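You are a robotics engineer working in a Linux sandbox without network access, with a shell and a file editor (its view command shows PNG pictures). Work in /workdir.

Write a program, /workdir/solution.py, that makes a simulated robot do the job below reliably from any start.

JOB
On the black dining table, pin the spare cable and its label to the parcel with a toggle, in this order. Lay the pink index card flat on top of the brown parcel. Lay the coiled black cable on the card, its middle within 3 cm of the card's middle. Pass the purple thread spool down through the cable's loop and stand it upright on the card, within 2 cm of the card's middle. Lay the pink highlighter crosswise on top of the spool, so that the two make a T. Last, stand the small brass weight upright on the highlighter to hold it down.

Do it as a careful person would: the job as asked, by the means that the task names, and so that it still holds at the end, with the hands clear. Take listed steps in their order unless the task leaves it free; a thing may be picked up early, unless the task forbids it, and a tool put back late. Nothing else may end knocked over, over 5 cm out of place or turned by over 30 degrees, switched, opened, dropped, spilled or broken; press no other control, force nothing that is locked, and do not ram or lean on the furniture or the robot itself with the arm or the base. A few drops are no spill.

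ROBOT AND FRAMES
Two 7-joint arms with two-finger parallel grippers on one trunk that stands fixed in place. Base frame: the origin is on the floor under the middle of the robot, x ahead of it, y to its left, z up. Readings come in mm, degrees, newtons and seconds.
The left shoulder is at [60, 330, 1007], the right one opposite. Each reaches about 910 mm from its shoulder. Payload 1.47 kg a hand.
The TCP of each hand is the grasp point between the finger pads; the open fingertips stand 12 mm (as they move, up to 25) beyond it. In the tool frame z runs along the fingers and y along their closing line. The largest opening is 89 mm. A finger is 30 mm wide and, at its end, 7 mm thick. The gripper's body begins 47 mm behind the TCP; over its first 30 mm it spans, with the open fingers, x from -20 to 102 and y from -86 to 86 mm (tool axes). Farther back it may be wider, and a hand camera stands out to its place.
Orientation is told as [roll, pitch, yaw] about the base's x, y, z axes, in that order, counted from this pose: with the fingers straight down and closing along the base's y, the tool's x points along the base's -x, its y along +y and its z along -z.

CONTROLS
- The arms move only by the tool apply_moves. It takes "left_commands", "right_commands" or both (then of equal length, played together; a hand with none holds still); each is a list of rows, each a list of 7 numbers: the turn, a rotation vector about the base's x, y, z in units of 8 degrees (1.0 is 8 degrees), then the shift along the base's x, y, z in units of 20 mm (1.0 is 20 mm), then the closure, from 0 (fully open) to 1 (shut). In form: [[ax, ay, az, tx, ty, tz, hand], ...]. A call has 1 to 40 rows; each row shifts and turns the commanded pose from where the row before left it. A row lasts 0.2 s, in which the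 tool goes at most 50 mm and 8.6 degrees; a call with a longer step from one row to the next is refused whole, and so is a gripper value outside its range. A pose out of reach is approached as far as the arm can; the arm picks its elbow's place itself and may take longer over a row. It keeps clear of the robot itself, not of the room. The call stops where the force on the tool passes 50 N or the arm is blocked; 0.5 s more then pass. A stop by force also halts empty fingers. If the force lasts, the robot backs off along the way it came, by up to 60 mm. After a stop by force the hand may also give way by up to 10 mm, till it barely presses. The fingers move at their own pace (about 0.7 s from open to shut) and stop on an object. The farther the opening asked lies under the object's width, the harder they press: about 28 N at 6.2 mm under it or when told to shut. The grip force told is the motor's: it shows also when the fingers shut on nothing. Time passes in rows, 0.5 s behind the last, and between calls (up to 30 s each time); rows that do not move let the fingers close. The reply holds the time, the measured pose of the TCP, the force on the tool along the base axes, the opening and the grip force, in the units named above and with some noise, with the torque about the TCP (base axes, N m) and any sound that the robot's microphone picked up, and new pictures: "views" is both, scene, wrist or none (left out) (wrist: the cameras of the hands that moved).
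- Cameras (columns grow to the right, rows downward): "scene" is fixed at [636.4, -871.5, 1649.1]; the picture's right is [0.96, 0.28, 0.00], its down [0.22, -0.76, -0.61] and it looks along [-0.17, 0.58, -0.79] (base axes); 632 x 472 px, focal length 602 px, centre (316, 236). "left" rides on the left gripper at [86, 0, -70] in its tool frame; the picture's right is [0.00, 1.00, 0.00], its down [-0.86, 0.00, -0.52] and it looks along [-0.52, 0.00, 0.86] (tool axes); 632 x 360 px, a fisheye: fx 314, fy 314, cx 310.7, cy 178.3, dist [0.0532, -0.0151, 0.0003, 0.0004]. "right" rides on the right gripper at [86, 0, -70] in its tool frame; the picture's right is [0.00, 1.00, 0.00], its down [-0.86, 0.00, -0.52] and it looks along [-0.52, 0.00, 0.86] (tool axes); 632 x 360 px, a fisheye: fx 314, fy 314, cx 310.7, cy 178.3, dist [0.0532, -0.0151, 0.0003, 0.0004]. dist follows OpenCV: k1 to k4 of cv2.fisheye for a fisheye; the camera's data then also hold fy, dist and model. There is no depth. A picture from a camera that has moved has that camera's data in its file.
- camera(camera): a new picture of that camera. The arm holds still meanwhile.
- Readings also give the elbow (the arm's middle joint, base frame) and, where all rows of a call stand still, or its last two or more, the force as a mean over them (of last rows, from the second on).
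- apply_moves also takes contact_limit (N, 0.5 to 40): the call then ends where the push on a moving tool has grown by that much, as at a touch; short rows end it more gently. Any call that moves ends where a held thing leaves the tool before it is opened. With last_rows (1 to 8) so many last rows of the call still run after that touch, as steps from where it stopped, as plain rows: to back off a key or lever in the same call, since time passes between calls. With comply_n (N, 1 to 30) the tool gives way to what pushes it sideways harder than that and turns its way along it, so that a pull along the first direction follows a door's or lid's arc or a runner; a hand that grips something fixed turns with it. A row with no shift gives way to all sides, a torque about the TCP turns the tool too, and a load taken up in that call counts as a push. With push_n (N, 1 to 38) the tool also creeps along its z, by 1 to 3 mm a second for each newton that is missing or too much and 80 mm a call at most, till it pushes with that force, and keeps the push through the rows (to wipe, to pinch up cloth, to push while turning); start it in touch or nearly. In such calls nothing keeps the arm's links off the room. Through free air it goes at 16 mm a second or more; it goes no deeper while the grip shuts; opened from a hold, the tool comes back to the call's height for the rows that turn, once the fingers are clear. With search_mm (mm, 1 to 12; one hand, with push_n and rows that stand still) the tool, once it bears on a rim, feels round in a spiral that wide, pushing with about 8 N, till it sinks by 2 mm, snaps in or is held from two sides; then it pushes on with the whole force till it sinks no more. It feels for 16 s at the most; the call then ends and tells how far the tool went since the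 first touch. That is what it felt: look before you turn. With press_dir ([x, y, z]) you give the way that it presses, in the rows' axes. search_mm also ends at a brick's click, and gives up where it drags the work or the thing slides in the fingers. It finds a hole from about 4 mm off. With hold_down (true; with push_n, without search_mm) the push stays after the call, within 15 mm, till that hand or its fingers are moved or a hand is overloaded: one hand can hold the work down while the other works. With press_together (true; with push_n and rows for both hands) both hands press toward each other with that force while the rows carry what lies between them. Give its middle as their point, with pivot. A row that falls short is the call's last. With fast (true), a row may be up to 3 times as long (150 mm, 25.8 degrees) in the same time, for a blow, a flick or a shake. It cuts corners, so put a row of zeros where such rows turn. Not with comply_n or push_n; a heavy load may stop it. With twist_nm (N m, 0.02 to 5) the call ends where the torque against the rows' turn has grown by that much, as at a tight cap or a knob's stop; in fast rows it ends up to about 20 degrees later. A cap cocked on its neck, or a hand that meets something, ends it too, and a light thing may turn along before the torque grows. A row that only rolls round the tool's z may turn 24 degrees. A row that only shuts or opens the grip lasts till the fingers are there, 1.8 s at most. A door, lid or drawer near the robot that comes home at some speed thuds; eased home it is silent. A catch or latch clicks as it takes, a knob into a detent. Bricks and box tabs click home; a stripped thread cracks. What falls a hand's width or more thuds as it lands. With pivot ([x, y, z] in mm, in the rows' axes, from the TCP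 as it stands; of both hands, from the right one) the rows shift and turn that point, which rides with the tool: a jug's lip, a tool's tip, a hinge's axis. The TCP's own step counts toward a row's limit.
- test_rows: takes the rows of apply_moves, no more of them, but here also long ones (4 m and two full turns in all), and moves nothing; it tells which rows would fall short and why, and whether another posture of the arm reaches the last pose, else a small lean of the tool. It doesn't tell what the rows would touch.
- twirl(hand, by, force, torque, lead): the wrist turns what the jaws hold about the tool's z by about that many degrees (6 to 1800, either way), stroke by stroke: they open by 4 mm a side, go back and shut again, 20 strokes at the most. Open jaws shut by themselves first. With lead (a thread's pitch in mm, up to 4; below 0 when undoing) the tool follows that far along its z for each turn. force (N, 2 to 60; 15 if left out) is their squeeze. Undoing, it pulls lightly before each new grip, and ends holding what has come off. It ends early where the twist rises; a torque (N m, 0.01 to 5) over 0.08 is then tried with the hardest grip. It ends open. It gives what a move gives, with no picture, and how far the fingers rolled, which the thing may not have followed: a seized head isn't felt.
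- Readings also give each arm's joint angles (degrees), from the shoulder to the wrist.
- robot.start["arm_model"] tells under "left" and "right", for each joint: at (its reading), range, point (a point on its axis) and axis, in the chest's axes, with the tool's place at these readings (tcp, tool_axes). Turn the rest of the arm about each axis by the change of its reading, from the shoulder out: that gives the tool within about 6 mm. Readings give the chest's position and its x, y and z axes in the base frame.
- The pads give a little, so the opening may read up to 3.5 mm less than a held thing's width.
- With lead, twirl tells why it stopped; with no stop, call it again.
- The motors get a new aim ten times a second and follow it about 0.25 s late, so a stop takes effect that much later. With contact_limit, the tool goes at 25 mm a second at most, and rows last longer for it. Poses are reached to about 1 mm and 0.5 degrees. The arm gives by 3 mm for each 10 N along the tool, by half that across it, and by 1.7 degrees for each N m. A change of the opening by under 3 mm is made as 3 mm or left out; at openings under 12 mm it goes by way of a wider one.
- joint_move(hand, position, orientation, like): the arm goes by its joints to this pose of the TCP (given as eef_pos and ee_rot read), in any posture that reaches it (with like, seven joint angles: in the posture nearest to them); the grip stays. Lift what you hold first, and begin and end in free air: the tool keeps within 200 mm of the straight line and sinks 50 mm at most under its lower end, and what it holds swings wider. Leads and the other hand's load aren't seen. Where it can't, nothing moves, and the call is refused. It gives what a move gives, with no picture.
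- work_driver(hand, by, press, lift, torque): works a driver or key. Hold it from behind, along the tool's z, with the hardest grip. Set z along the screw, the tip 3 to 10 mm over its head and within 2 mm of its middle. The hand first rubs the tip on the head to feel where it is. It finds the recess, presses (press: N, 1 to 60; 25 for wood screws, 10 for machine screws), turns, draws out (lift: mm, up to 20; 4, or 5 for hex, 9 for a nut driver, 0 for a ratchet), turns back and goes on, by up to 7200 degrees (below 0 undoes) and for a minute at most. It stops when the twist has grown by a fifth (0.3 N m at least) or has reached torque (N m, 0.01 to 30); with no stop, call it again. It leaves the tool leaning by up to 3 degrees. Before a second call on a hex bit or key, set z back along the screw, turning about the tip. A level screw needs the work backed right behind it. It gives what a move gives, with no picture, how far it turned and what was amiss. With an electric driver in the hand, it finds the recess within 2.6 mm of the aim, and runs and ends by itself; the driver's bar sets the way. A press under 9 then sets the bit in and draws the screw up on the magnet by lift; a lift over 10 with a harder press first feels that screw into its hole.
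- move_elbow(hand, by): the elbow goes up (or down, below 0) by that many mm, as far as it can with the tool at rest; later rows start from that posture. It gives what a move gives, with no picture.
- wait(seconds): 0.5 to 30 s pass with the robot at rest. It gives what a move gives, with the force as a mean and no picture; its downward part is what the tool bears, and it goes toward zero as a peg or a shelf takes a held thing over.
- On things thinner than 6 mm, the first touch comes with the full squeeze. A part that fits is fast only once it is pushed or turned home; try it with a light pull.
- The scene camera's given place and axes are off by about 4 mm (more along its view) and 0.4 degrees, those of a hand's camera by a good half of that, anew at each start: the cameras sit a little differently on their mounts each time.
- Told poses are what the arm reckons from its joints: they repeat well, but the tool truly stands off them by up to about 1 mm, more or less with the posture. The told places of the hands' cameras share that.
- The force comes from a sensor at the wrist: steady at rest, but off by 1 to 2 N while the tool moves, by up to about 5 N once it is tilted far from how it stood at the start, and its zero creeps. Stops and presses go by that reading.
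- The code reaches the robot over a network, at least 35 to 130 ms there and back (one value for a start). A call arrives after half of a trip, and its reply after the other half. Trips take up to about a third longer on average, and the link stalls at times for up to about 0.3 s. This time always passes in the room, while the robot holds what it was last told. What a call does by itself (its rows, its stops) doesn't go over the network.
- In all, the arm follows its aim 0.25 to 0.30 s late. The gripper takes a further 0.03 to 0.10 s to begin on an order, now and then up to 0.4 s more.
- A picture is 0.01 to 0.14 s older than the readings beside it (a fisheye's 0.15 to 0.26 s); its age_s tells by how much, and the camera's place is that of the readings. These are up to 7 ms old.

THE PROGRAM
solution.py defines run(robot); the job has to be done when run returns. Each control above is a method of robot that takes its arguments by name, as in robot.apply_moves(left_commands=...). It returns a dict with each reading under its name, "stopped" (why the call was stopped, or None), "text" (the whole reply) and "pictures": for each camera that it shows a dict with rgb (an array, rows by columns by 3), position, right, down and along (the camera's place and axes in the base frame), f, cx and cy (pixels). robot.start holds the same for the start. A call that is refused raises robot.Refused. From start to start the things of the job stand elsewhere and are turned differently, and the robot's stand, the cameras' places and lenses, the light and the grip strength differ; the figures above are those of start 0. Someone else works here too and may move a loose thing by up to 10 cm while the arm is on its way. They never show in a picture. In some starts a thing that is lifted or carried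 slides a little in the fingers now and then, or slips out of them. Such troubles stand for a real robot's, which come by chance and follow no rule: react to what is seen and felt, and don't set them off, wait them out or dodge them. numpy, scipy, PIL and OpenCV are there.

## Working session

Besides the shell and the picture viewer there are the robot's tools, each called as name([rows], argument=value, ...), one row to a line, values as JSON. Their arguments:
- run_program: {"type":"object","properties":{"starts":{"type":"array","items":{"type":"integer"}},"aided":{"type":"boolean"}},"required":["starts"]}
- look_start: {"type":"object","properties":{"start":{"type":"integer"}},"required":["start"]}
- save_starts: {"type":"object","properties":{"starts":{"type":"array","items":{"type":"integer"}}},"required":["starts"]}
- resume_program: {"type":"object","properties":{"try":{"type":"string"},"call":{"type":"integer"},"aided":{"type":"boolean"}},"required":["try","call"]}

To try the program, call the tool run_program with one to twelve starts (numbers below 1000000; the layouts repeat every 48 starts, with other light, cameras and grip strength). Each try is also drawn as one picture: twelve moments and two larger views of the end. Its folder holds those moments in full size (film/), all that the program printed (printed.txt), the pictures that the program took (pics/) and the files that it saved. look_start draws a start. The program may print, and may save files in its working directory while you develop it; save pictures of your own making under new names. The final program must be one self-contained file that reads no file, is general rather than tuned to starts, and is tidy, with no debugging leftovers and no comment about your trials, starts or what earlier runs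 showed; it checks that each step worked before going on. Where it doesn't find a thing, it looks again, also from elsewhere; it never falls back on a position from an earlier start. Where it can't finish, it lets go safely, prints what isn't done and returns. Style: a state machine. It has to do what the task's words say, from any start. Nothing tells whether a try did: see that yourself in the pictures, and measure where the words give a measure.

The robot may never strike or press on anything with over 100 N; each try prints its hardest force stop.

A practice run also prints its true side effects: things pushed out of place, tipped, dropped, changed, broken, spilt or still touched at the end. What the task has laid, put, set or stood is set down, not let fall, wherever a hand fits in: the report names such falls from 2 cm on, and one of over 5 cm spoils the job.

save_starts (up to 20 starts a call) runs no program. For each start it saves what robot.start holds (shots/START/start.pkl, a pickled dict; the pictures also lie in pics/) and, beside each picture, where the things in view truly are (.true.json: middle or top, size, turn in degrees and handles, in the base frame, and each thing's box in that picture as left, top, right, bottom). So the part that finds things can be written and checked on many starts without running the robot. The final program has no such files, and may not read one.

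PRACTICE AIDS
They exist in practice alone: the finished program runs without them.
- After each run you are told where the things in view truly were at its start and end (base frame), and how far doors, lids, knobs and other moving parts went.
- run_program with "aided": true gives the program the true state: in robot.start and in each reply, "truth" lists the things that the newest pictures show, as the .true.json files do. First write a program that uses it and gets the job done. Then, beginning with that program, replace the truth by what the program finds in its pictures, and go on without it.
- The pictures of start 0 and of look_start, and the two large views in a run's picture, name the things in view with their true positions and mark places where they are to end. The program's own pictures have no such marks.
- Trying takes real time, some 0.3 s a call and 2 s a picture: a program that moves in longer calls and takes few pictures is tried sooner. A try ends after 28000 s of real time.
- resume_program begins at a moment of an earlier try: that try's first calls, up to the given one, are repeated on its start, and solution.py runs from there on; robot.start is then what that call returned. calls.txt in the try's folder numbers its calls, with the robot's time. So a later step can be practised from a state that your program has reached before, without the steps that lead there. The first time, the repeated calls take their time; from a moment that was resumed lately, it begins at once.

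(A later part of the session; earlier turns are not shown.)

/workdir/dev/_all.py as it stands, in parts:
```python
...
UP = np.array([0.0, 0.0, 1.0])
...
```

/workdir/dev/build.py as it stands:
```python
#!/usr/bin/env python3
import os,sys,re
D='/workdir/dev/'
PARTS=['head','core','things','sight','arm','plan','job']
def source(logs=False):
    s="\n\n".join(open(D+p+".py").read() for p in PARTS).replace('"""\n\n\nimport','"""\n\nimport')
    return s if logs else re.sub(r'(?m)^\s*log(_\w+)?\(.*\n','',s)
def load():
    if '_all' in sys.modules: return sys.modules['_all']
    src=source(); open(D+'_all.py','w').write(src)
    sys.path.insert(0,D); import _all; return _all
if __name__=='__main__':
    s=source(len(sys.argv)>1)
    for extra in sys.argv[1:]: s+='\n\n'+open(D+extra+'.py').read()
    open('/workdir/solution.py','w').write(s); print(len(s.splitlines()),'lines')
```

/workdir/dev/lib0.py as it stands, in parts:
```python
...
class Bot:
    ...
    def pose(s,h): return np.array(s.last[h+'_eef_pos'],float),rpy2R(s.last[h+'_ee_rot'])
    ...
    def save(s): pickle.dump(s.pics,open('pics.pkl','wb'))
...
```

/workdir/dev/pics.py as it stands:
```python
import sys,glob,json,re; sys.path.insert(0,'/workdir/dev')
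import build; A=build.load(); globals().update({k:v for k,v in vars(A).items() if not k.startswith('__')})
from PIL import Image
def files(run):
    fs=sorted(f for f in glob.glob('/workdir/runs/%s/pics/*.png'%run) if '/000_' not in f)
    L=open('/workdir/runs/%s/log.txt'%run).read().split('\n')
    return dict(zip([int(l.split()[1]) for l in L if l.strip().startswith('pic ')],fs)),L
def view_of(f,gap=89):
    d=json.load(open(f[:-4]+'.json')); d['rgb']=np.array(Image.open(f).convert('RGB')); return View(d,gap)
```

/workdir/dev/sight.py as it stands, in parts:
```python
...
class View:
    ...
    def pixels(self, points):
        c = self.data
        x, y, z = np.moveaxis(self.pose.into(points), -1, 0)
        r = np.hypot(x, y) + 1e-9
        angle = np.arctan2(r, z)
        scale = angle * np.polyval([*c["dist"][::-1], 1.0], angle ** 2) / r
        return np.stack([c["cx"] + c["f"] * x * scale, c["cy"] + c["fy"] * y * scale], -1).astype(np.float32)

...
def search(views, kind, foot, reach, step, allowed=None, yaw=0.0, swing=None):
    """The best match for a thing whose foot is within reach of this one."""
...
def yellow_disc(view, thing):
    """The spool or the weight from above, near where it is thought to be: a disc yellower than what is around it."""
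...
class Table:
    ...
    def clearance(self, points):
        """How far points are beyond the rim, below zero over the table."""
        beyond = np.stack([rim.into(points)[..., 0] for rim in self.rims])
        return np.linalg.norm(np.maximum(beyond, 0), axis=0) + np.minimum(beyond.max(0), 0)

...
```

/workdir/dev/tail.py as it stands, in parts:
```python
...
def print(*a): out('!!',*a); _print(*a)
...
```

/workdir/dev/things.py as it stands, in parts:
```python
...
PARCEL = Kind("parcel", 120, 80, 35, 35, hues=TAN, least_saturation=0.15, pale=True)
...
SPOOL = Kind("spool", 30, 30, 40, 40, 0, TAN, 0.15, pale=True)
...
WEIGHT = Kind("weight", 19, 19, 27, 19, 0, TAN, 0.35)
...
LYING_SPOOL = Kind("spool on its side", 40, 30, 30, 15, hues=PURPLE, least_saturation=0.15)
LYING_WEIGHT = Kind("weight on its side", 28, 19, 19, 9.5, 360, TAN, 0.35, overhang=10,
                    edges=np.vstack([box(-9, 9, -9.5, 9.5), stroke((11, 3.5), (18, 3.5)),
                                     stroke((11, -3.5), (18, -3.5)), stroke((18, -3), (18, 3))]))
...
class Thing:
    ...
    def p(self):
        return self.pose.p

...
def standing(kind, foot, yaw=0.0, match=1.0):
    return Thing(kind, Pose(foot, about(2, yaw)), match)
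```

run_program(starts=[1000,1001,1002,1003,1004,1005,1006,1007,1008,1009,1010,1011])

```text
start 1000: the program ran to its end; ended at 616 s after 466 calls; force stops 0; side effects: none; picture: runs/048_start1000/film.png
truly, at the start (base frame, mm): index card middle [669.0, -364.0, 741.0], turned 97.0 degrees; small parcel middle [664.0, -166.0, 757.0], turned 86.0 degrees; coiled cable middle [679.0, 78.0, 747.0], turned -90.0 degrees; thread spool middle [544.0, -262.0, 760.0], turned 101.0 degrees; highlighter middle [521.0, 69.0, 748.0], turned 116.0 degrees; brass weight middle [891.0, -183.0, 753.0], turned 84.0 degrees
truly, at the end (base frame, mm): index card middle [665.0, -162.0, 776.0], turned 86.0 degrees; small parcel middle [664.0, -166.0, 757.0], turned 86.0 degrees; coiled cable middle [661.0, -175.0, 784.0], turned -104.0 degrees; thread spool middle [664.0, -157.0, 797.0], turned 102.0 degrees; highlighter middle [664.0, -157.0, 825.0], turned 141.0 degrees; brass weight middle [664.0, -157.0, 846.0], turned -120.0 degrees
truly, parts that move: reading lamp switch slides from 0 (shut) to 4 (open) mm: -0 at the start, -0 to -0 on the way, -0 at the end
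index card: the right arm was stopped: stopped in row 10 (right hand): the held thing left the tool; the commanded pose is now the measured one
weight: the right arm was stopped: stopped in row 3 (right hand): the held thing left the tool; the commanded pose is now the measured one
weight: the right arm was stopped: stopped in row 5 (right hand): the held thing left the tool; the commanded pose is now the measured one
All five things are in place.

start 1001: the program ran to its end; ended at 503 s after 404 calls; force stops 0; side effects: none; picture: runs/048_start1001/film.png
truly, at the start (base frame, mm): index card middle [556.0, -415.0, 741.0], turned -26.0 degrees; small parcel middle [719.0, -39.0, 757.0], turned -67.0 degrees; coiled cable middle [734.0, 183.0, 747.0], turned -90.0 degrees; thread spool middle [586.0, -204.0, 760.0], turned 26.0 degrees; highlighter middle [505.0, 55.0, 748.0], turned -3.0 degrees; brass weight middle [860.0, -31.0, 753.0], turned 115.0 degrees; marker pen middle [901.0, 90.0, 749.0], turned -90.0 degrees
truly, at the end (base frame, mm): index card middle [723.0, -46.0, 776.0], turned -63.0 degrees; small parcel middle [719.0, -39.0, 757.0], turned -67.0 degrees; coiled cable middle [718.0, -59.0, 784.0], turned -104.0 degrees; thread spool middle [725.0, -40.0, 797.0], turned -103.0 degrees; highlighter middle [726.0, -42.0, 825.0], turned -29.0 degrees; brass weight middle [725.0, -42.0, 846.0], turned 145.0 degrees
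truly, parts that move: reading lamp switch slides from 0 (shut) to 4 (open) mm: -0 at the start, -0 to -0 on the way, -0 at the end
spool: the right arm was stopped: stopped in row 5 (right hand): the held thing left the tool; the commanded pose is now the measured one
spool: the right arm was stopped: stopped in row 10 (right hand): the held thing left the tool; the commanded pose is now the measured one
All five things are in place.

start 1002: the program ran to its end; ended at 310 s after 231 calls; force stops 0; side effects: none; picture: runs/048_start1002/film.png
truly, at the start (base frame, mm): index card middle [469.0, -357.0, 741.0], turned 33.0 degrees; small parcel middle [674.0, -58.0, 757.0], turned 148.0 degrees; coiled cable middle [508.0, 162.0, 747.0], turned -90.0 degrees; thread spool middle [420.0, 26.0, 760.0], turned 54.0 degrees; highlighter middle [446.0, -46.0, 748.0], turned -170.0 degrees; brass weight middle [740.0, -187.0, 753.0], turned -8.0 degrees
truly, at the end (base frame, mm): index card middle [672.0, -48.0, 776.0], turned 58.0 degrees; small parcel middle [674.0, -58.0, 757.0], turned 148.0 degrees; coiled cable middle [665.0, -64.0, 784.0], turned -107.0 degrees; thread spool middle [671.0, -45.0, 797.0], turned 33.0 degrees; highlighter middle [672.0, -45.0, 825.0], turned -155.0 degrees; brass weight middle [672.0, -45.0, 846.0], turned 1.0 degrees
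truly, parts that move: reading lamp switch slides from 0 (shut) to 4 (open) mm: -0 at the start, -0 to -0 on the way, -0 at the end
All five things are in place.

start 1003: the program ran to its end; ended at 350 s after 259 calls; force stops 0; side effects: none; picture: runs/048_start1003/film.png
truly, at the start (base frame, mm): index card middle [469.0, -224.0, 741.0], turned 135.0 degrees; small parcel middle [736.0, 1.0, 757.0], turned 18.0 degrees; coiled cable middle [685.0, 205.0, 747.0], turned -90.0 degrees; thread spool middle [565.0, 105.0, 760.0], turned 39.0 degrees; highlighter middle [423.0, 278.0, 748.0], turned 89.0 degrees; brass weight middle [644.0, -200.0, 753.0], turned 46.0 degrees
truly, at the end (base frame, mm): index card middle [734.0, -5.0, 776.0], turned 17.0 degrees; small parcel middle [736.0, 1.0, 757.0], turned 18.0 degrees; coiled cable middle [726.0, -17.0, 784.0], turned -117.0 degrees; thread spool middle [737.0, 0.0, 797.0], turned 45.0 degrees; highlighter middle [738.0, -1.0, 825.0], turned 25.0 degrees; brass weight middle [738.0, -1.0, 846.0], turned 56.0 degrees
truly, parts that move: reading lamp switch slides from 0 (shut) to 4 (open) mm: -0 at the start, -0 to -0 on the way, -0 at the end
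highlighter: the right arm was stopped: stopped in row 5 (right hand): the held thing left the tool; the commanded pose is now the measured one
All five things are in place.

start 1004: the program ran to its end; ended at 359 s after 267 calls; force stops 0; side effects: none; picture: runs/048_start1004/film.png
truly, at the start (base frame, mm): index card middle [427.0, -295.0, 741.0], turned 85.0 degrees; small parcel middle [637.0, -122.0, 757.0], turned 70.0 degrees; coiled cable middle [776.0, -45.0, 747.0], turned -90.0 degrees; thread spool middle [577.0, 132.0, 760.0], turned -145.0 degrees; highlighter middle [515.0, 264.0, 748.0], turned 81.0 degrees; brass weight middle [593.0, -328.0, 753.0], turned 37.0 degrees
truly, at the end (base frame, mm): index card middle [639.0, -115.0, 776.0], turned 70.0 degrees; small parcel middle [637.0, -122.0, 757.0], turned 70.0 degrees; coiled cable middle [637.0, -131.0, 784.0], turned -99.0 degrees; thread spool middle [642.0, -111.0, 797.0], turned -169.0 degrees; highlighter middle [645.0, -111.0, 825.0], turned 21.0 degrees; brass weight middle [641.0, -112.0, 846.0], turned 61.0 degrees
truly, parts that move: reading lamp switch slides from 0 (shut) to 4 (open) mm: -0 at the start, -0 to -0 on the way, -0 at the end
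highlighter: the right arm was stopped: stopped in row 4 (right hand): the held thing left the tool; the commanded pose is now the measured one
All five things are in place.

start 1005: the program ran to its end; ended at 336 s after 244 calls; force stops 0; side effects: none; picture: runs/048_start1005/film.png
truly, at the start (base frame, mm): index card middle [618.0, -308.0, 741.0], turned 133.0 degrees; small parcel middle [727.0, -101.0, 757.0], turned -46.0 degrees; coiled cable middle [709.0, 226.0, 747.0], turned -90.0 degrees; thread spool middle [618.0, -13.0, 760.0], turned -105.0 degrees; highlighter middle [554.0, 134.0, 748.0], turned 142.0 degrees; brass weight middle [817.0, 1.0, 753.0], turned -180.0 degrees; marker pen middle [901.0, 140.0, 749.0], turned -90.0 degrees
truly, at the end (base frame, mm): index card middle [729.0, -109.0, 776.0], turned 140.0 degrees; small parcel middle [727.0, -101.0, 757.0], turned -46.0 degrees; coiled cable middle [725.0, -117.0, 784.0], turned -124.0 degrees; thread spool middle [735.0, -102.0, 797.0], turned -117.0 degrees; highlighter middle [735.0, -103.0, 825.0], turned 147.0 degrees; brass weight middle [735.0, -103.0, 846.0], turned 177.0 degrees
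truly, parts that move: reading lamp head turns from -50 (shut) to 0 (open) degrees: 0 at the start, 0 to 0 on the way, 0 at the end; reading lamp switch slides from 0 (shut) to 4 (open) mm: -0 at the start, -0 to -0 on the way, -0 at the end
All five things are in place.

start 1006: the program ran to its end; ended at 317 s after 238 calls; force stops 0; side effects: none; picture: runs/048_start1006/film.png
truly, at the start (base frame, mm): index card middle [579.0, -271.0, 741.0], turned -56.0 degrees; small parcel middle [508.0, 138.0, 757.0], turned -34.0 degrees; coiled cable middle [498.0, 355.0, 747.0], turned -90.0 degrees; thread spool middle [629.0, -21.0, 760.0], turned 43.0 degrees; highlighter middle [666.0, 266.0, 748.0], turned -67.0 degrees; brass weight middle [486.0, -5.0, 753.0], turned 79.0 degrees
truly, at the end (base frame, mm): index card middle [513.0, 136.0, 776.0], turned -29.0 degrees; small parcel middle [508.0, 138.0, 757.0], turned -34.0 degrees; coiled cable middle [509.0, 127.0, 784.0], turned -128.0 degrees; thread spool middle [522.0, 140.0, 797.0], turned 50.0 degrees; highlighter middle [529.0, 138.0, 825.0], turned -22.0 degrees; brass weight middle [529.0, 138.0, 846.0], turned 72.0 degrees
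truly, parts that move: reading lamp switch slides from 0 (shut) to 4 (open) mm: -0 at the start, -0 to -0 on the way, -0 at the end
All five things are in place.

start 1007: the program ran to its end; ended at 439 s after 319 calls; force stops 0; side effects: none; picture: runs/048_start1007/film.png
truly, at the start (base frame, mm): index card middle [569.0, -253.0, 741.0], turned 77.0 degrees; small parcel middle [843.0, 145.0, 757.0], turned -72.0 degrees; coiled cable middle [816.0, -100.0, 747.0], turned -90.0 degrees; thread spool middle [792.0, -229.0, 760.0], turned 69.0 degrees; highlighter middle [613.0, 217.0, 748.0], turned -8.0 degrees; brass weight middle [847.0, 27.0, 753.0], turned 24.0 degrees
truly, at the end (base frame, mm): index card middle [847.0, 144.0, 776.0], turned 117.0 degrees; small parcel middle [843.0, 145.0, 757.0], turned -72.0 degrees; coiled cable middle [851.0, 129.0, 784.0], turned -74.0 degrees; thread spool middle [844.0, 149.0, 797.0], turned 99.0 degrees; highlighter middle [846.0, 146.0, 825.0], turned -13.0 degrees; brass weight middle [843.0, 146.0, 846.0], turned 56.0 degrees
truly, parts that move: reading lamp switch slides from 0 (shut) to 4 (open) mm: -0 at the start, -0 to -0 on the way, -0 at the end
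All five things are in place.

start 1008: the program ran to its end; ended at 336 s after 248 calls; force stops 0; side effects: none; picture: runs/048_start1008/film.png
truly, at the start (base frame, mm): index card middle [679.0, -446.0, 741.0], turned 168.0 degrees; small parcel middle [782.0, -39.0, 757.0], turned -29.0 degrees; coiled cable middle [655.0, 211.0, 747.0], turned -90.0 degrees; thread spool middle [685.0, -155.0, 760.0], turned -113.0 degrees; highlighter middle [568.0, -199.0, 748.0], turned -155.0 degrees; brass weight middle [680.0, -383.0, 753.0], turned 156.0 degrees
truly, at the end (base frame, mm): index card middle [779.0, -41.0, 776.0], turned -119.0 degrees; small parcel middle [782.0, -39.0, 757.0], turned -29.0 degrees; coiled cable middle [771.0, -53.0, 784.0], turned -117.0 degrees; thread spool middle [783.0, -36.0, 797.0], turned -106.0 degrees; highlighter middle [784.0, -34.0, 825.0], turned -158.0 degrees; brass weight middle [783.0, -34.0, 846.0], turned 179.0 degrees
truly, parts that move: reading lamp head turns from -50 (shut) to 0 (open) degrees: 0 at the start, 0 to 0 on the way, 0 at the end; reading lamp switch slides from 0 (shut) to 4 (open) mm: -0 at the start, -0 to -0 on the way, -0 at the end
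All five things are in place.

start 1009: the program ran to its end; ended at 354 s after 249 calls; force stops 0; side effects: none; picture: runs/048_start1009/film.png
truly, at the start (base frame, mm): index card middle [651.0, -189.0, 741.0], turned -38.0 degrees; small parcel middle [586.0, 191.0, 757.0], turned -88.0 degrees; coiled cable middle [821.0, 10.0, 747.0], turned -90.0 degrees; thread spool middle [587.0, 31.0, 760.0], turned -53.0 degrees; highlighter middle [517.0, -88.0, 748.0], turned -98.0 degrees; brass weight middle [670.0, -56.0, 753.0], turned -11.0 degrees
truly, at the end (base frame, mm): index card middle [589.0, 187.0, 776.0], turned -79.0 degrees; small parcel middle [586.0, 191.0, 757.0], turned -88.0 degrees; coiled cable middle [588.0, 172.0, 784.0], turned -90.0 degrees; thread spool middle [592.0, 192.0, 797.0], turned -38.0 degrees; highlighter middle [595.0, 190.0, 825.0], turned -15.0 degrees; brass weight middle [592.0, 191.0, 846.0], turned 4.0 degrees
truly, parts that move: reading lamp switch slides from 0 (shut) to 4 (open) mm: -0 at the start, -0 to -0 on the way, -0 at the end
All five things are in place.

start 1010: the program ran to its end; ended at 330 s after 238 calls; force stops 0; side effects: none; picture: runs/048_start1010/film.png
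truly, at the start (base frame, mm): index card middle [461.0, -218.0, 741.0], turned 116.0 degrees; small parcel middle [577.0, 54.0, 757.0], turned 128.0 degrees; coiled cable middle [428.0, 232.0, 747.0], turned -90.0 degrees; thread spool middle [422.0, 105.0, 760.0], turned -163.0 degrees; highlighter middle [391.0, -24.0, 748.0], turned -10.0 degrees; brass weight middle [796.0, 32.0, 753.0], turned 125.0 degrees; marker pen middle [801.0, 190.0, 749.0], turned -90.0 degrees
truly, at the end (base frame, mm): index card middle [569.0, 57.0, 776.0], turned 128.0 degrees; small parcel middle [577.0, 54.0, 757.0], turned 128.0 degrees; coiled cable middle [566.0, 41.0, 784.0], turned -103.0 degrees; thread spool middle [572.0, 59.0, 797.0], turned -162.0 degrees; highlighter middle [576.0, 59.0, 825.0], turned -28.0 degrees; brass weight middle [575.0, 60.0, 846.0], turned 112.0 degrees
truly, parts that move: reading lamp switch slides from 0 (shut) to 4 (open) mm: -0 at the start, -0 to -0 on the way, -0 at the end
All five things are in place.

start 1011: the program ran to its end; ended at 348 s after 243 calls; force stops 0; side effects: none; picture: runs/048_start1011/film.png
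truly, at the start (base frame, mm): index card middle [658.0, -193.0, 741.0], turned 97.0 degrees; small parcel middle [790.0, 125.0, 757.0], turned 119.0 degrees; coiled cable middle [636.0, 82.0, 747.0], turned -90.0 degrees; thread spool middle [787.0, -216.0, 760.0], turned -99.0 degrees; highlighter middle [506.0, 54.0, 748.0], turned -122.0 degrees; brass weight middle [700.0, -363.0, 753.0], turned -126.0 degrees
truly, at the end (base frame, mm): index card middle [790.0, 127.0, 776.0], turned 146.0 degrees; small parcel middle [790.0, 125.0, 757.0], turned 119.0 degrees; coiled cable middle [792.0, 115.0, 784.0], turned -76.0 degrees; thread spool middle [790.0, 134.0, 797.0], turned -78.0 degrees; highlighter middle [790.0, 135.0, 825.0], turned -148.0 degrees; brass weight middle [791.0, 135.0, 846.0], turned -91.0 degrees
truly, parts that move: reading lamp head turns from -50 (shut) to 0 (open) degrees: 0 at the start, 0 to 0 on the way, 0 at the end; reading lamp switch slides from 0 (shut) to 4 (open) mm: -0 at the start, -0 to -0 on the way, -0 at the end
All five things are in place.
```

View /workdir/runs/048_start1000/film.png

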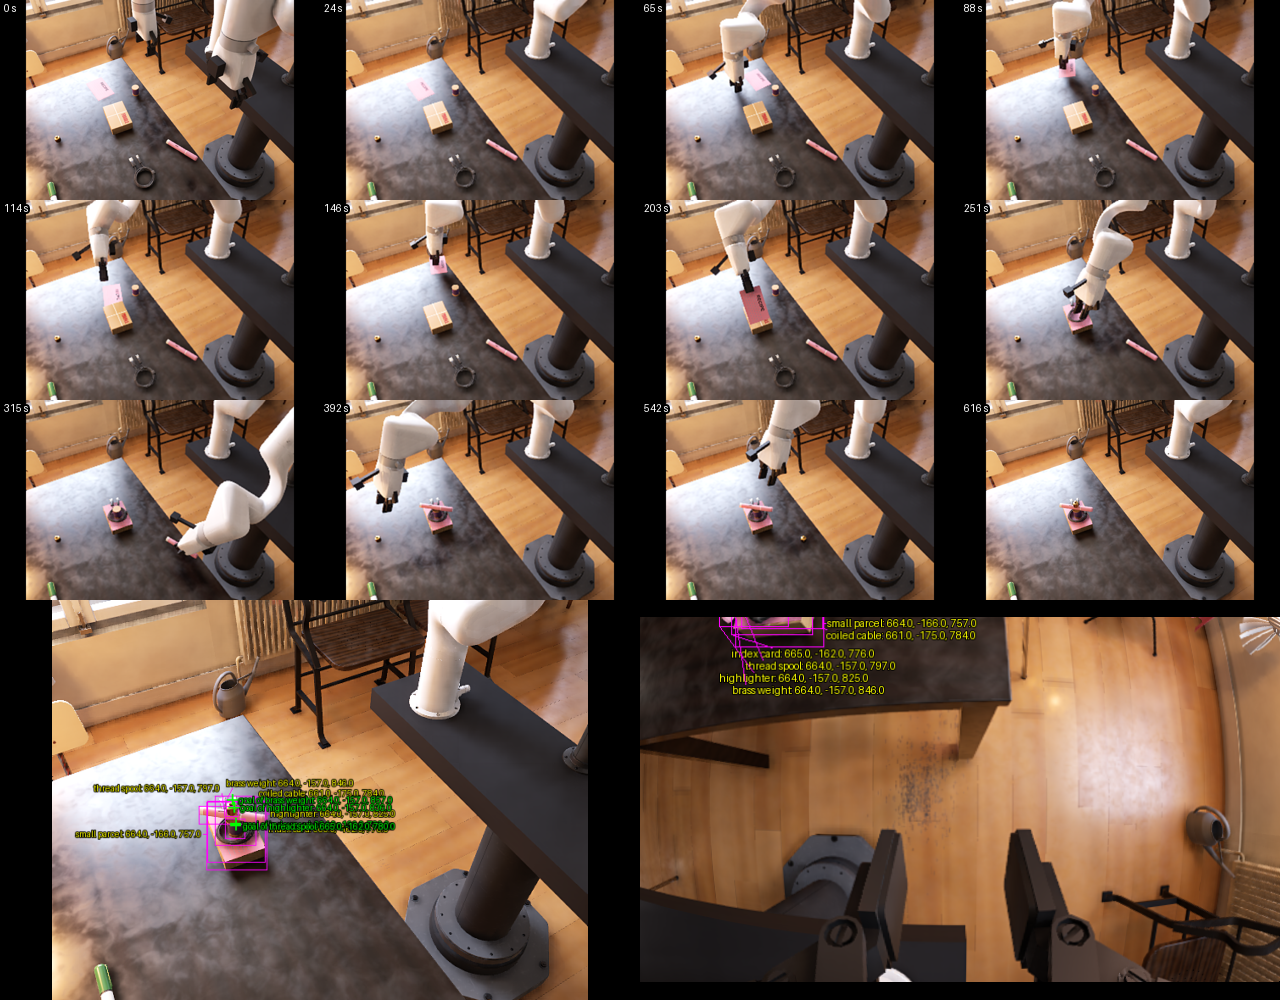

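View /workdir/runs/048_start1006/film.png

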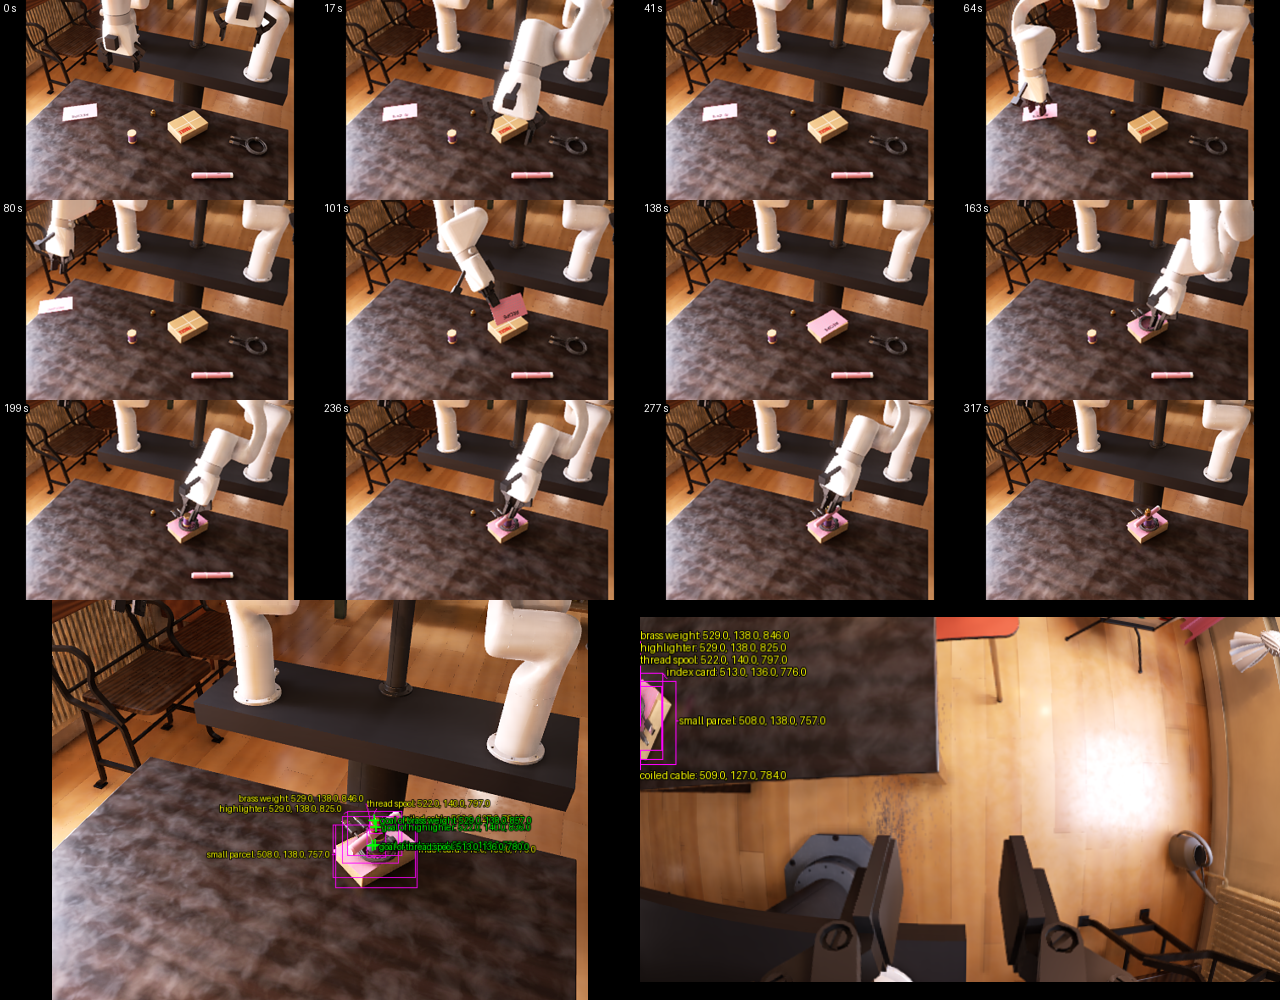

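run_program(starts=[1012,1013,1014,1015,1016,1017,1018,1019,1020,1021,1022,1023])

```text
start 1012: the program ran to its end; ended at 327 s after 229 calls; force stops 0; side effects: none; picture: runs/049_start1012/film.png
truly, at the start (base frame, mm): index card middle [636.0, -309.0, 741.0], turned -28.0 degrees; small parcel middle [906.0, -169.0, 757.0], turned 65.0 degrees; coiled cable middle [690.0, -115.0, 747.0], turned -90.0 degrees; thread spool middle [587.0, -89.0, 760.0], turned -50.0 degrees; highlighter middle [627.0, 199.0, 748.0], turned 1.0 degrees; brass weight middle [611.0, -154.0, 753.0], turned -122.0 degrees
truly, at the end (base frame, mm): index card middle [904.0, -167.0, 776.0], turned -30.0 degrees; small parcel middle [906.0, -169.0, 757.0], turned 65.0 degrees; coiled cable middle [906.0, -182.0, 784.0], turned -79.0 degrees; thread spool middle [904.0, -162.0, 797.0], turned -68.0 degrees; highlighter middle [905.0, -163.0, 825.0], turned 12.0 degrees; brass weight middle [906.0, -162.0, 846.0], turned -125.0 degrees
truly, parts that move: reading lamp switch slides from 0 (shut) to 4 (open) mm: -0 at the start, -0 to -0 on the way, -0 at the end; reading lamp head turns from -50 (shut) to 0 (open) degrees: 0 at the start, 0 to 0 on the way, 0 at the end
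All five things are in place.

start 1013: the program ran to its end; ended at 376 s after 266 calls; force stops 0; side effects: none; picture: runs/049_start1013/film.png
truly, at the start (base frame, mm): index card middle [567.0, -380.0, 741.0], turned 68.0 degrees; small parcel middle [802.0, 64.0, 757.0], turned 62.0 degrees; coiled cable middle [632.0, -50.0, 747.0], turned -90.0 degrees; thread spool middle [520.0, -246.0, 760.0], turned -131.0 degrees; highlighter middle [595.0, 77.0, 748.0], turned -38.0 degrees; brass weight middle [829.0, -71.0, 753.0], turned 33.0 degrees
truly, at the end (base frame, mm): index card middle [804.0, 65.0, 776.0], turned 63.0 degrees; small parcel middle [802.0, 64.0, 757.0], turned 62.0 degrees; coiled cable middle [797.0, 50.0, 784.0], turned -110.0 degrees; thread spool middle [804.0, 70.0, 797.0], turned -105.0 degrees; highlighter middle [804.0, 71.0, 825.0], turned -19.0 degrees; brass weight middle [803.0, 72.0, 846.0], turned 59.0 degrees
truly, parts that move: reading lamp head turns from -50 (shut) to 0 (open) degrees: 0 at the start, 0 to 0 on the way, 0 at the end; reading lamp switch slides from 0 (shut) to 4 (open) mm: -0 at the start, -0 to -0 on the way, -0 at the end
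All five things are in place.

start 1014: the program ran to its end; ended at 418 s after 297 calls; force stops 0; side effects: none; picture: runs/049_start1014/film.png
truly, at the start (base frame, mm): index card middle [631.0, -249.0, 741.0], turned -173.0 degrees; small parcel middle [551.0, 147.0, 757.0], turned 155.0 degrees; coiled cable middle [713.0, 186.0, 747.0], turned -90.0 degrees; thread spool middle [734.0, -179.0, 760.0], turned -47.0 degrees; highlighter middle [472.0, 271.0, 748.0], turned 178.0 degrees; brass weight middle [811.0, -127.0, 753.0], turned -8.0 degrees
truly, at the end (base frame, mm): index card middle [550.0, 153.0, 776.0], turned -115.0 degrees; small parcel middle [551.0, 147.0, 757.0], turned 155.0 degrees; coiled cable middle [544.0, 138.0, 784.0], turned -110.0 degrees; thread spool middle [552.0, 157.0, 797.0], turned -18.0 degrees; highlighter middle [555.0, 158.0, 825.0], turned 161.0 degrees; brass weight middle [554.0, 160.0, 846.0], turned 17.0 degrees
truly, parts that move: reading lamp switch slides from 0 (shut) to 4 (open) mm: -0 at the start, -0 to -0 on the way, -0 at the end
All five things are in place.

start 1015: the program ran to its end; ended at 310 s after 229 calls; force stops 0; side effects: none; picture: runs/049_start1015/film.png
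truly, at the start (base frame, mm): index card middle [540.0, -416.0, 741.0], turned -115.0 degrees; small parcel middle [647.0, -219.0, 757.0], turned 159.0 degrees; coiled cable middle [807.0, 93.0, 747.0], turned -90.0 degrees; thread spool middle [577.0, -35.0, 760.0], turned 167.0 degrees; highlighter middle [473.0, 232.0, 748.0], turned -74.0 degrees; brass weight middle [691.0, -394.0, 753.0], turned 2.0 degrees
truly, at the end (base frame, mm): index card middle [643.0, -221.0, 776.0], turned 158.0 degrees; small parcel middle [647.0, -219.0, 757.0], turned 159.0 degrees; coiled cable middle [634.0, -234.0, 784.0], turned -119.0 degrees; thread spool middle [647.0, -219.0, 797.0], turned 152.0 degrees; highlighter middle [649.0, -221.0, 825.0], turned -169.0 degrees; brass weight middle [647.0, -221.0, 846.0], turned 12.0 degrees
truly, parts that move: reading lamp switch slides from 0 (shut) to 4 (open) mm: -0 at the start, -0 to -0 on the way, -0 at the end
All five things are in place.

start 1016: the program ran to its end; ended at 451 s after 319 calls; force stops 0; side effects: none; picture: runs/049_start1016/film.png
truly, at the start (base frame, mm): index card middle [536.0, -302.0, 741.0], turned 103.0 degrees; small parcel middle [828.0, -86.0, 757.0], turned -95.0 degrees; coiled cable middle [711.0, 205.0, 747.0], turned -90.0 degrees; thread spool middle [737.0, -159.0, 760.0], turned 112.0 degrees; highlighter middle [534.0, 165.0, 748.0], turned 110.0 degrees; brass weight middle [756.0, -379.0, 753.0], turned -155.0 degrees
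truly, at the end (base frame, mm): index card middle [834.0, -80.0, 776.0], turned 76.0 degrees; small parcel middle [828.0, -86.0, 757.0], turned -95.0 degrees; coiled cable middle [830.0, -92.0, 784.0], turned -102.0 degrees; thread spool middle [833.0, -74.0, 797.0], turned 103.0 degrees; highlighter middle [832.0, -76.0, 825.0], turned 19.0 degrees; brass weight middle [832.0, -76.0, 846.0], turned -137.0 degrees
truly, parts that move: reading lamp head turns from -50 (shut) to 0 (open) degrees: 0 at the start, 0 to 0 on the way, 0 at the end; reading lamp switch slides from 0 (shut) to 4 (open) mm: -0 at the start, -0 to -0 on the way, -0 at the end
cable: it found no way there; nothing moved
spool: the fingers did not shut on it
All five things are in place.

start 1017: the program ran to its end; ended at 475 s after 366 calls; force stops 0; side effects: none; picture: runs/049_start1017/film.png
truly, at the start (base frame, mm): index card middle [683.0, -245.0, 741.0], turned 91.0 degrees; small parcel middle [732.0, -55.0, 757.0], turned -102.0 degrees; coiled cable middle [777.0, 154.0, 747.0], turned -90.0 degrees; thread spool middle [739.0, -200.0, 760.0], turned 174.0 degrees; highlighter middle [535.0, 175.0, 748.0], turned -73.0 degrees; brass weight middle [845.0, -120.0, 753.0], turned 52.0 degrees
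truly, at the end (base frame, mm): index card middle [733.0, -50.0, 776.0], turned 77.0 degrees; small parcel middle [732.0, -55.0, 757.0], turned -102.0 degrees; coiled cable middle [728.0, -64.0, 784.0], turned -105.0 degrees; thread spool middle [737.0, -44.0, 797.0], turned -179.0 degrees; highlighter middle [739.0, -43.0, 825.0], turned -157.0 degrees; brass weight middle [739.0, -43.0, 846.0], turned -53.0 degrees
truly, parts that move: reading lamp switch slides from 0 (shut) to 4 (open) mm: -0 at the start, -0 to -0 on the way, -0 at the end
weight: the right arm was stopped: stopped in row 1 (right hand): the held thing left the tool; the commanded pose is now the measured one
All five things are in place.

start 1018: the program ran to its end; ended at 379 s after 280 calls; force stops 1, the hardest at 50 N; side effects: none; picture: runs/049_start1018/film.png
truly, at the start (base frame, mm): index card middle [624.0, -200.0, 741.0], turned -165.0 degrees; small parcel middle [776.0, -44.0, 757.0], turned -113.0 degrees; coiled cable middle [873.0, 203.0, 747.0], turned -90.0 degrees; thread spool middle [520.0, -341.0, 760.0], turned -53.0 degrees; highlighter middle [499.0, -78.0, 748.0], turned -144.0 degrees; brass weight middle [574.0, -267.0, 753.0], turned -165.0 degrees
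truly, at the end (base frame, mm): index card middle [776.0, -45.0, 776.0], turned -138.0 degrees; small parcel middle [776.0, -44.0, 757.0], turned -113.0 degrees; coiled cable middle [768.0, -57.0, 784.0], turned -117.0 degrees; thread spool middle [777.0, -41.0, 797.0], turned -32.0 degrees; highlighter middle [777.0, -39.0, 825.0], turned -158.0 degrees; brass weight middle [777.0, -39.0, 846.0], turned -144.0 degrees
truly, parts that move: reading lamp switch slides from 0 (shut) to 4 (open) mm: -0 at the start, -0 to -0 on the way, -0 at the end
index card: the slide was stopped: stopped in row 6 (right hand): the force on the tool passed its limit at 50 N (the readings are from after the stop); the commanded pose is now the measured one
All five things are in place.

start 1019: the program ran to its end; ended at 219 s after 168 calls; force stops 0; side effects: none; picture: runs/049_start1019/film.png
truly, at the start (base frame, mm): index card middle [713.0, -162.0, 741.0], turned -114.0 degrees; small parcel middle [746.0, 10.0, 757.0], turned 10.0 degrees; coiled cable middle [667.0, 185.0, 747.0], turned -90.0 degrees; thread spool middle [522.0, 37.0, 760.0], turned 50.0 degrees; highlighter middle [529.0, 226.0, 748.0], turned 77.0 degrees; brass weight middle [842.0, 91.0, 753.0], turned 22.0 degrees
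truly, at the end (base frame, mm): index card middle [713.0, -162.0, 741.0], turned -114.0 degrees; small parcel middle [746.0, 10.0, 757.0], turned 10.0 degrees; coiled cable middle [667.0, 185.0, 747.0], turned -90.0 degrees; thread spool middle [522.0, 37.0, 760.0], turned 50.0 degrees; highlighter middle [529.0, 226.0, 748.0], turned 77.0 degrees; brass weight middle [695.0, 15.0, 788.0], turned 61.0 degrees
truly, parts that move: reading lamp switch slides from 0 (shut) to 4 (open) mm: -0 at the start, -0 to -0 on the way, -0 at the end
weight: the left arm was stopped: stopped in row 7 (left hand): the held thing left the tool; the commanded pose is now the measured one
weight: the weight is nowhere to be seen
Not in place: index card, cable, spool, highlighter, weight

start 1020: the program ran to its end; ended at 370 s after 286 calls; force stops 0; side effects: none; picture: runs/049_start1020/film.png
truly, at the start (base frame, mm): index card middle [615.0, -310.0, 741.0], turned -107.0 degrees; small parcel middle [851.0, -151.0, 757.0], turned 1.0 degrees; coiled cable middle [726.0, 218.0, 747.0], turned -90.0 degrees; thread spool middle [560.0, -42.0, 760.0], turned 22.0 degrees; highlighter middle [458.0, 210.0, 748.0], turned 96.0 degrees; brass weight middle [570.0, -194.0, 753.0], turned 88.0 degrees
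truly, at the end (base frame, mm): index card middle [854.0, -151.0, 776.0], turned -178.0 degrees; small parcel middle [851.0, -151.0, 757.0], turned 1.0 degrees; coiled cable middle [843.0, -154.0, 784.0], turned -137.0 degrees; thread spool middle [858.0, -142.0, 797.0], turned 7.0 degrees; highlighter middle [859.0, -140.0, 825.0], turned 14.0 degrees; brass weight middle [860.0, -140.0, 846.0], turned 88.0 degrees
truly, parts that move: reading lamp head turns from -50 (shut) to 0 (open) degrees: 0 at the start, 0 to 0 on the way, 0 at the end; reading lamp switch slides from 0 (shut) to 4 (open) mm: -0 at the start, -0 to -0 on the way, -0 at the end
All five things are in place.

start 1021: the program ran to its end; ended at 441 s after 349 calls; force stops 0; side effects: none; picture: runs/049_start1021/film.png
truly, at the start (base frame, mm): index card middle [597.0, -455.0, 741.0], turned 90.0 degrees; small parcel middle [739.0, -106.0, 757.0], turned 112.0 degrees; coiled cable middle [573.0, 230.0, 747.0], turned -90.0 degrees; thread spool middle [411.0, 69.0, 760.0], turned 0.0 degrees; highlighter middle [530.0, -171.0, 748.0], turned 91.0 degrees; brass weight middle [863.0, -61.0, 753.0], turned 161.0 degrees
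truly, at the end (base frame, mm): index card middle [737.0, -114.0, 776.0], turned 118.0 degrees; small parcel middle [739.0, -106.0, 757.0], turned 112.0 degrees; coiled cable middle [738.0, -128.0, 784.0], turned -96.0 degrees; thread spool middle [740.0, -112.0, 797.0], turned -27.0 degrees; highlighter middle [741.0, -113.0, 825.0], turned 17.0 degrees; brass weight middle [742.0, -113.0, 846.0], turned 116.0 degrees
truly, parts that move: reading lamp head turns from -50 (shut) to 0 (open) degrees: 0 at the start, 0 to 0 on the way, 0 at the end; reading lamp switch slides from 0 (shut) to 4 (open) mm: -0 at the start, -0 to -0 on the way, -0 at the end
weight: the right arm was stopped: stopped in row 6 (right hand): the held thing left the tool; the commanded pose is now the measured one
All five things are in place.

start 1022: the program ran to its end; ended at 520 s after 412 calls; force stops 0; side effects: none; picture: runs/049_start1022/film.png
truly, at the start (base frame, mm): index card middle [575.0, -191.0, 741.0], turned -135.0 degrees; small parcel middle [864.0, -102.0, 757.0], turned -166.0 degrees; coiled cable middle [503.0, 90.0, 747.0], turned -90.0 degrees; thread spool middle [805.0, 38.0, 760.0], turned -172.0 degrees; highlighter middle [633.0, 273.0, 748.0], turned -169.0 degrees; brass weight middle [701.0, -14.0, 753.0], turned 103.0 degrees
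truly, at the end (base frame, mm): index card middle [866.0, -102.0, 776.0], turned -167.0 degrees; small parcel middle [864.0, -102.0, 757.0], turned -166.0 degrees; coiled cable middle [857.0, -111.0, 784.0], turned -118.0 degrees; thread spool middle [867.0, -95.0, 797.0], turned 175.0 degrees; highlighter middle [867.0, -95.0, 825.0], turned -164.0 degrees; brass weight middle [868.0, -95.0, 846.0], turned 116.0 degrees
truly, parts that move: reading lamp switch slides from 0 (shut) to 4 (open) mm: -0 at the start, -0 to -0 on the way, -0 at the end; reading lamp head turns from -50 (shut) to 0 (open) degrees: 0 at the start, 0 to 0 on the way, 0 at the end
highlighter: the right arm was stopped: stopped in row 3 (right hand): the held thing left the tool; the commanded pose is now the measured one
weight: the right arm was stopped: stopped in row 3 (right hand): the held thing left the tool; the commanded pose is now the measured one
weight: the right arm was stopped: stopped in row 4 (right hand): the held thing left the tool; the commanded pose is now the measured one
All five things are in place.

start 1023: the program ran to its end; ended at 441 s after 320 calls; force stops 0; side effects: none; picture: runs/049_start1023/film.png
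truly, at the start (base frame, mm): index card middle [375.0, 8.0, 741.0], turned 169.0 degrees; small parcel middle [624.0, -27.0, 757.0], turned 84.0 degrees; coiled cable middle [653.0, 381.0, 747.0], turned -90.0 degrees; thread spool middle [414.0, -215.0, 760.0], turned 68.0 degrees; highlighter middle [265.0, 262.0, 748.0], turned -101.0 degrees; brass weight middle [735.0, -74.0, 753.0], turned 5.0 degrees; reading lamp head middle [902.0, -119.0, 1065.0], turned to 0.0 degrees (shut -50.0, open 0.0); marker pen middle [701.0, 190.0, 749.0], turned -90.0 degrees
truly, at the end (base frame, mm): index card middle [616.0, -29.0, 776.0], turned 90.0 degrees; small parcel middle [624.0, -27.0, 757.0], turned 84.0 degrees; coiled cable middle [602.0, -38.0, 784.0], turned -139.0 degrees; thread spool middle [618.0, -28.0, 797.0], turned 81.0 degrees; highlighter middle [619.0, -24.0, 825.0], turned -151.0 degrees; brass weight middle [617.0, -25.0, 846.0], turned 3.0 degrees
truly, parts that move: reading lamp head turns from -50 (shut) to 0 (open) degrees: 0 at the start, 0 to 0 on the way, 0 at the end; reading lamp switch slides from 0 (shut) to 4 (open) mm: -0 at the start, -0 to -0 on the way, -0 at the end
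All five things are in place.
```

```bash
cd /workdir; ls runs/049_start1019/pics | grep png | head -24 | tr '\n' ' '; grep -n camera runs/049_start1019/calls.txt | head -16 | tr '\n' ';'; cat > dev/z3.py <<'E'
import sys; sys.path.insert(0,'dev')
from pics import *
fs=sorted(f for f in glob.glob('/workdir/runs/049_start1019/pics/*.png') if '/000_' not in f)
ims=[]
for f in fs[9:15]:
    v=view_of(f,89); u=v.pixels(np.array([[695,15,794.]]))[0].astype(int); print(f[-20:],np.round(v.pose.p),u)
    im=np.pad(v.rgb,((100,100),(100,100),(0,0)))[u[1]:u[1]+200,u[0]:u[0]+200].astype(np.uint8)
    ims.append(cv2.resize(im,(400,400),interpolation=cv2.INTER_CUBIC) if im.shape==(200,200,3) else np.zeros((400,400,3),np.uint8))
    for k in (WEIGHT,LYING_WEIGHT):
        t=search([v],k,np.array([746,10,775.]),70,1.5); print('   ',k.name,np.round(t.p),'%.2f'%t.match)
Image.fromarray(np.vstack([np.hstack(ims[:3]),np.hstack(ims[3:6])])).save('/tmp/z.png')
E
python3 dev/z3.py
```

```text
000_left.png 000_right.png 000_scene.png 005_left.png 010_right.png 013_left.png 017_left.png 023_right.png 027_right.png 037_left.png 041_left.png 048_left.png 066_left.png 071_left.png 075_left.png 082_right.png 087_right.png 092_right.png 096_right.png 101_right.png 105_right.png 110_right.png 117_left.png 122_left.png 4:4 5.8 s camera;8:8 11.4 s camera;11:11 15.6 s camera;14:14 19.0 s camera;19:19 26.7 s camera;22:22 30.6 s camera;29:29 52.7 s camera;33:33 56.1 s camera;39:39 61.5 s camera;54:54 78.8 s camera;58:58 83.4 s camera;62:62 87.5 s camera;68:68 97.6 s camera;72:72 101.4 s camera;76:76 105.8 s camera;80:80 108.9 s camera;19/pics/066_left.png [659.  28. 998.] [304  86]
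    weight [691.  18. 775.] 0.51
    weight on its side [687.  30. 775.] 0.35
19/pics/071_left.png [657.  10. 998.] [322  89]
    weight [691.  15. 775.] 0.48
    weight on its side [687.  29. 775.] 0.35
19/pics/075_left.png [ 559. -234. 1069.] [ 71 239]
    weight [685.  -2. 775.] 0.51
    weight on its side [689.   6. 775.] 0.35
9/pics/082_right.png [ 719. -261. 1068.] [ 56 147]
    weight [697.  -0. 775.] 0.54
    weight on its side [696.   9. 775.] 0.41
9/pics/087_right.png [ 854. -258. 1063.] [ 57 297]
    weight [694.  16. 775.] 0.44
    weight on its side [698.   9. 775.] 0.37
9/pics/092_right.png [ 546.  -88. 1068.] [283 -40]
    weight [798. -34. 775.] 0.00
    weight on its side [691. -36. 775.] 0.01
```

View /tmp/z.png

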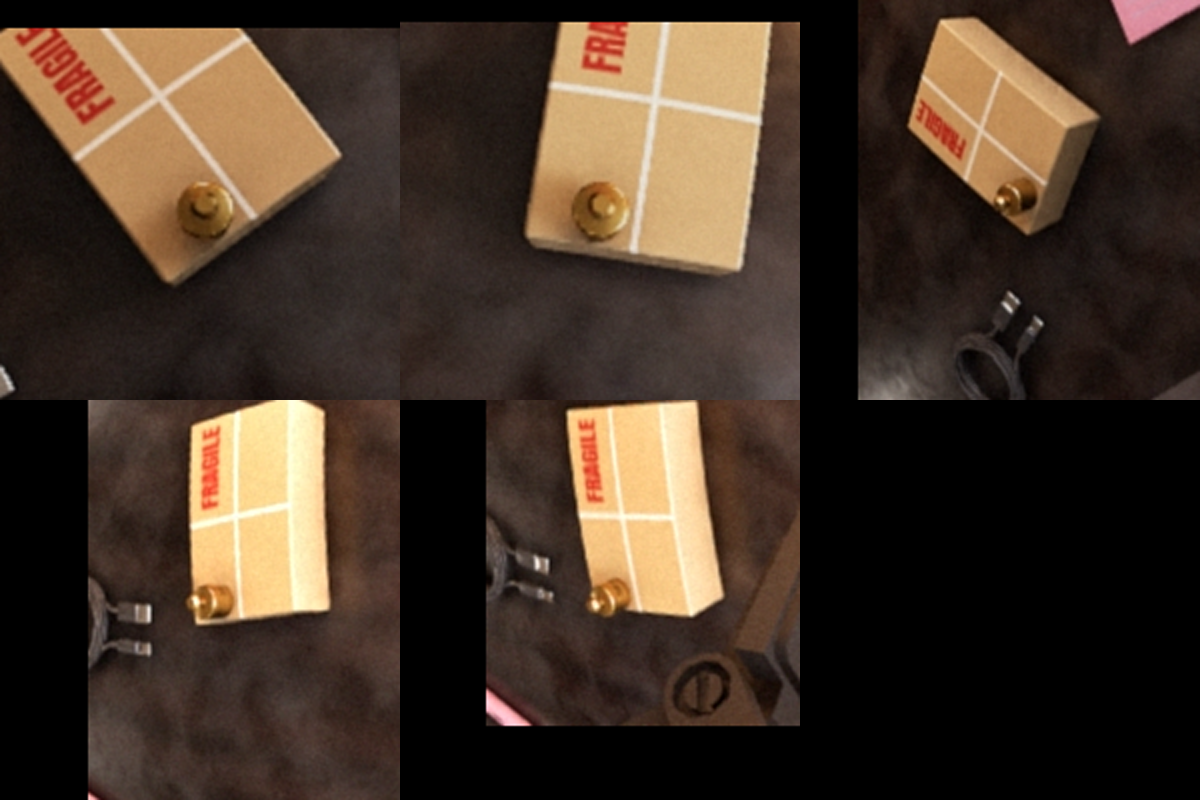

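```bash
cd /workdir; cat > dev/z3.py <<'E'
import sys; sys.path.insert(0,'dev')
from pics import *
fs=sorted(f for f in glob.glob('/workdir/runs/049_start1019/pics/*.png') if '/000_' not in f)
vs=[view_of(f,89) for f in fs[9:11]]
P=standing(PARCEL,[746,10,740],10)
for name,views in (('a',vs[:1]),('b',vs[1:]),('ab',vs)):
  for step in (1.5,1.0,0.7):
    print(name,step,[(k.name[-4:],'%.2f'%t.match,np.round(t.p[:2]).tolist()) for k in (WEIGHT,LYING_WEIGHT,SPOOL,LYING_SPOOL) for t in [search(views,k,np.array([746,10,775.]),70,step,lambda s:P.clearance(s)<0)]])
print('yellow',[(np.round(t.p),'%.2f'%t.match) for v in vs for t in [yellow_disc(v,standing(WEIGHT,[691,18,775]))]])
res={}
for run in sorted(glob.glob('/workdir/runs/04[12]_*')+glob.glob('/workdir/runs/03[78]_*')):
    f,L=files(run.split('/')[-1])
    i=next((i for i,l in enumerate(L) if 'seen parcel' in l),None)
    if i is None: continue
    m=re.search(r'\[\s*(\S+)\s+(\S+)\s+(\S+)\]\s+(\S+)',L[i]); P=standing(PARCEL,[float(m[1]),float(m[2]),740],float(m[4])); v=view_of(f[int(L[i-1].split()[1])])
    for step in (1.5,1.0):
      for k in (WEIGHT,LYING_WEIGHT,SPOOL,LYING_SPOOL): res.setdefault((step,k.name),[]).append(search([v],k,P.p+UP*35,70,step,lambda s:P.clearance(s)<0).match)
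for k,v in res.items(): print(k,len(v),np.round(np.percentile(v,[50,90,100]),2))
E
python3 dev/z3.py
```

```text
a 1.5 [('ight', '0.51', [691.0, 18.0]), ('side', '0.35', [687.0, 30.0]), ('pool', '0.43', [710.0, 28.0]), ('side', '0.05', [700.0, -13.0])]
a 1.0 [('ight', '0.47', [691.0, 17.0]), ('side', '0.35', [686.0, 30.0]), ('pool', '0.43', [710.0, 27.0]), ('side', '0.05', [716.0, 24.0])]
a 0.7 [('ight', '0.50', [691.0, 16.0]), ('side', '0.37', [686.0, 30.0]), ('pool', '0.41', [710.0, 28.0]), ('side', '0.05', [701.0, -13.0])]
b 1.5 [('ight', '0.48', [691.0, 15.0]), ('side', '0.35', [687.0, 29.0]), ('pool', '0.41', [710.0, 24.0]), ('side', '0.05', [700.0, -15.0])]
b 1.0 [('ight', '0.50', [691.0, 15.0]), ('side', '0.36', [687.0, 29.0]), ('pool', '0.40', [710.0, 24.0]), ('side', '0.05', [701.0, -15.0])]
b 0.7 [('ight', '0.55', [692.0, 15.0]), ('side', '0.40', [688.0, 29.0]), ('pool', '0.38', [710.0, 24.0]), ('side', '0.05', [701.0, -15.0])]
ab 1.5 [('ight', '0.46', [691.0, 17.0]), ('side', '0.35', [687.0, 29.0]), ('pool', '0.39', [710.0, 26.0]), ('side', '0.05', [700.0, -14.0])]
ab 1.0 [('ight', '0.47', [691.0, 16.0]), ('side', '0.35', [686.0, 29.0]), ('pool', '0.36', [710.0, 27.0]), ('side', '0.05', [755.0, -5.0])]
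ab 0.7 [('ight', '0.50', [692.0, 15.0]), ('side', '0.36', [686.0, 29.0]), ('pool', '0.34', [710.0, 24.0]), ('side', '0.05', [755.0, -5.0])]
yellow [(array([692.,  16., 775.]), '0.65'), (array([692.,  15., 775.]), '0.59')]
(1.5, 'weight') 48 [0.33 0.36 0.41]
(1.5, 'weight on its side') 48 [0.3  0.31 0.33]
(1.5, 'spool') 48 [0.36 0.38 0.4 ]
(1.5, 'spool on its side') 48 [0.05 0.05 0.06]
(1.0, 'weight') 48 [0.33 0.36 0.38]
(1.0, 'weight on its side') 48 [0.34 0.36 0.37]
(1.0, 'spool') 48 [0.33 0.35 0.38]
(1.0, 'spool on its side') 48 [0.05 0.06 0.06]
```

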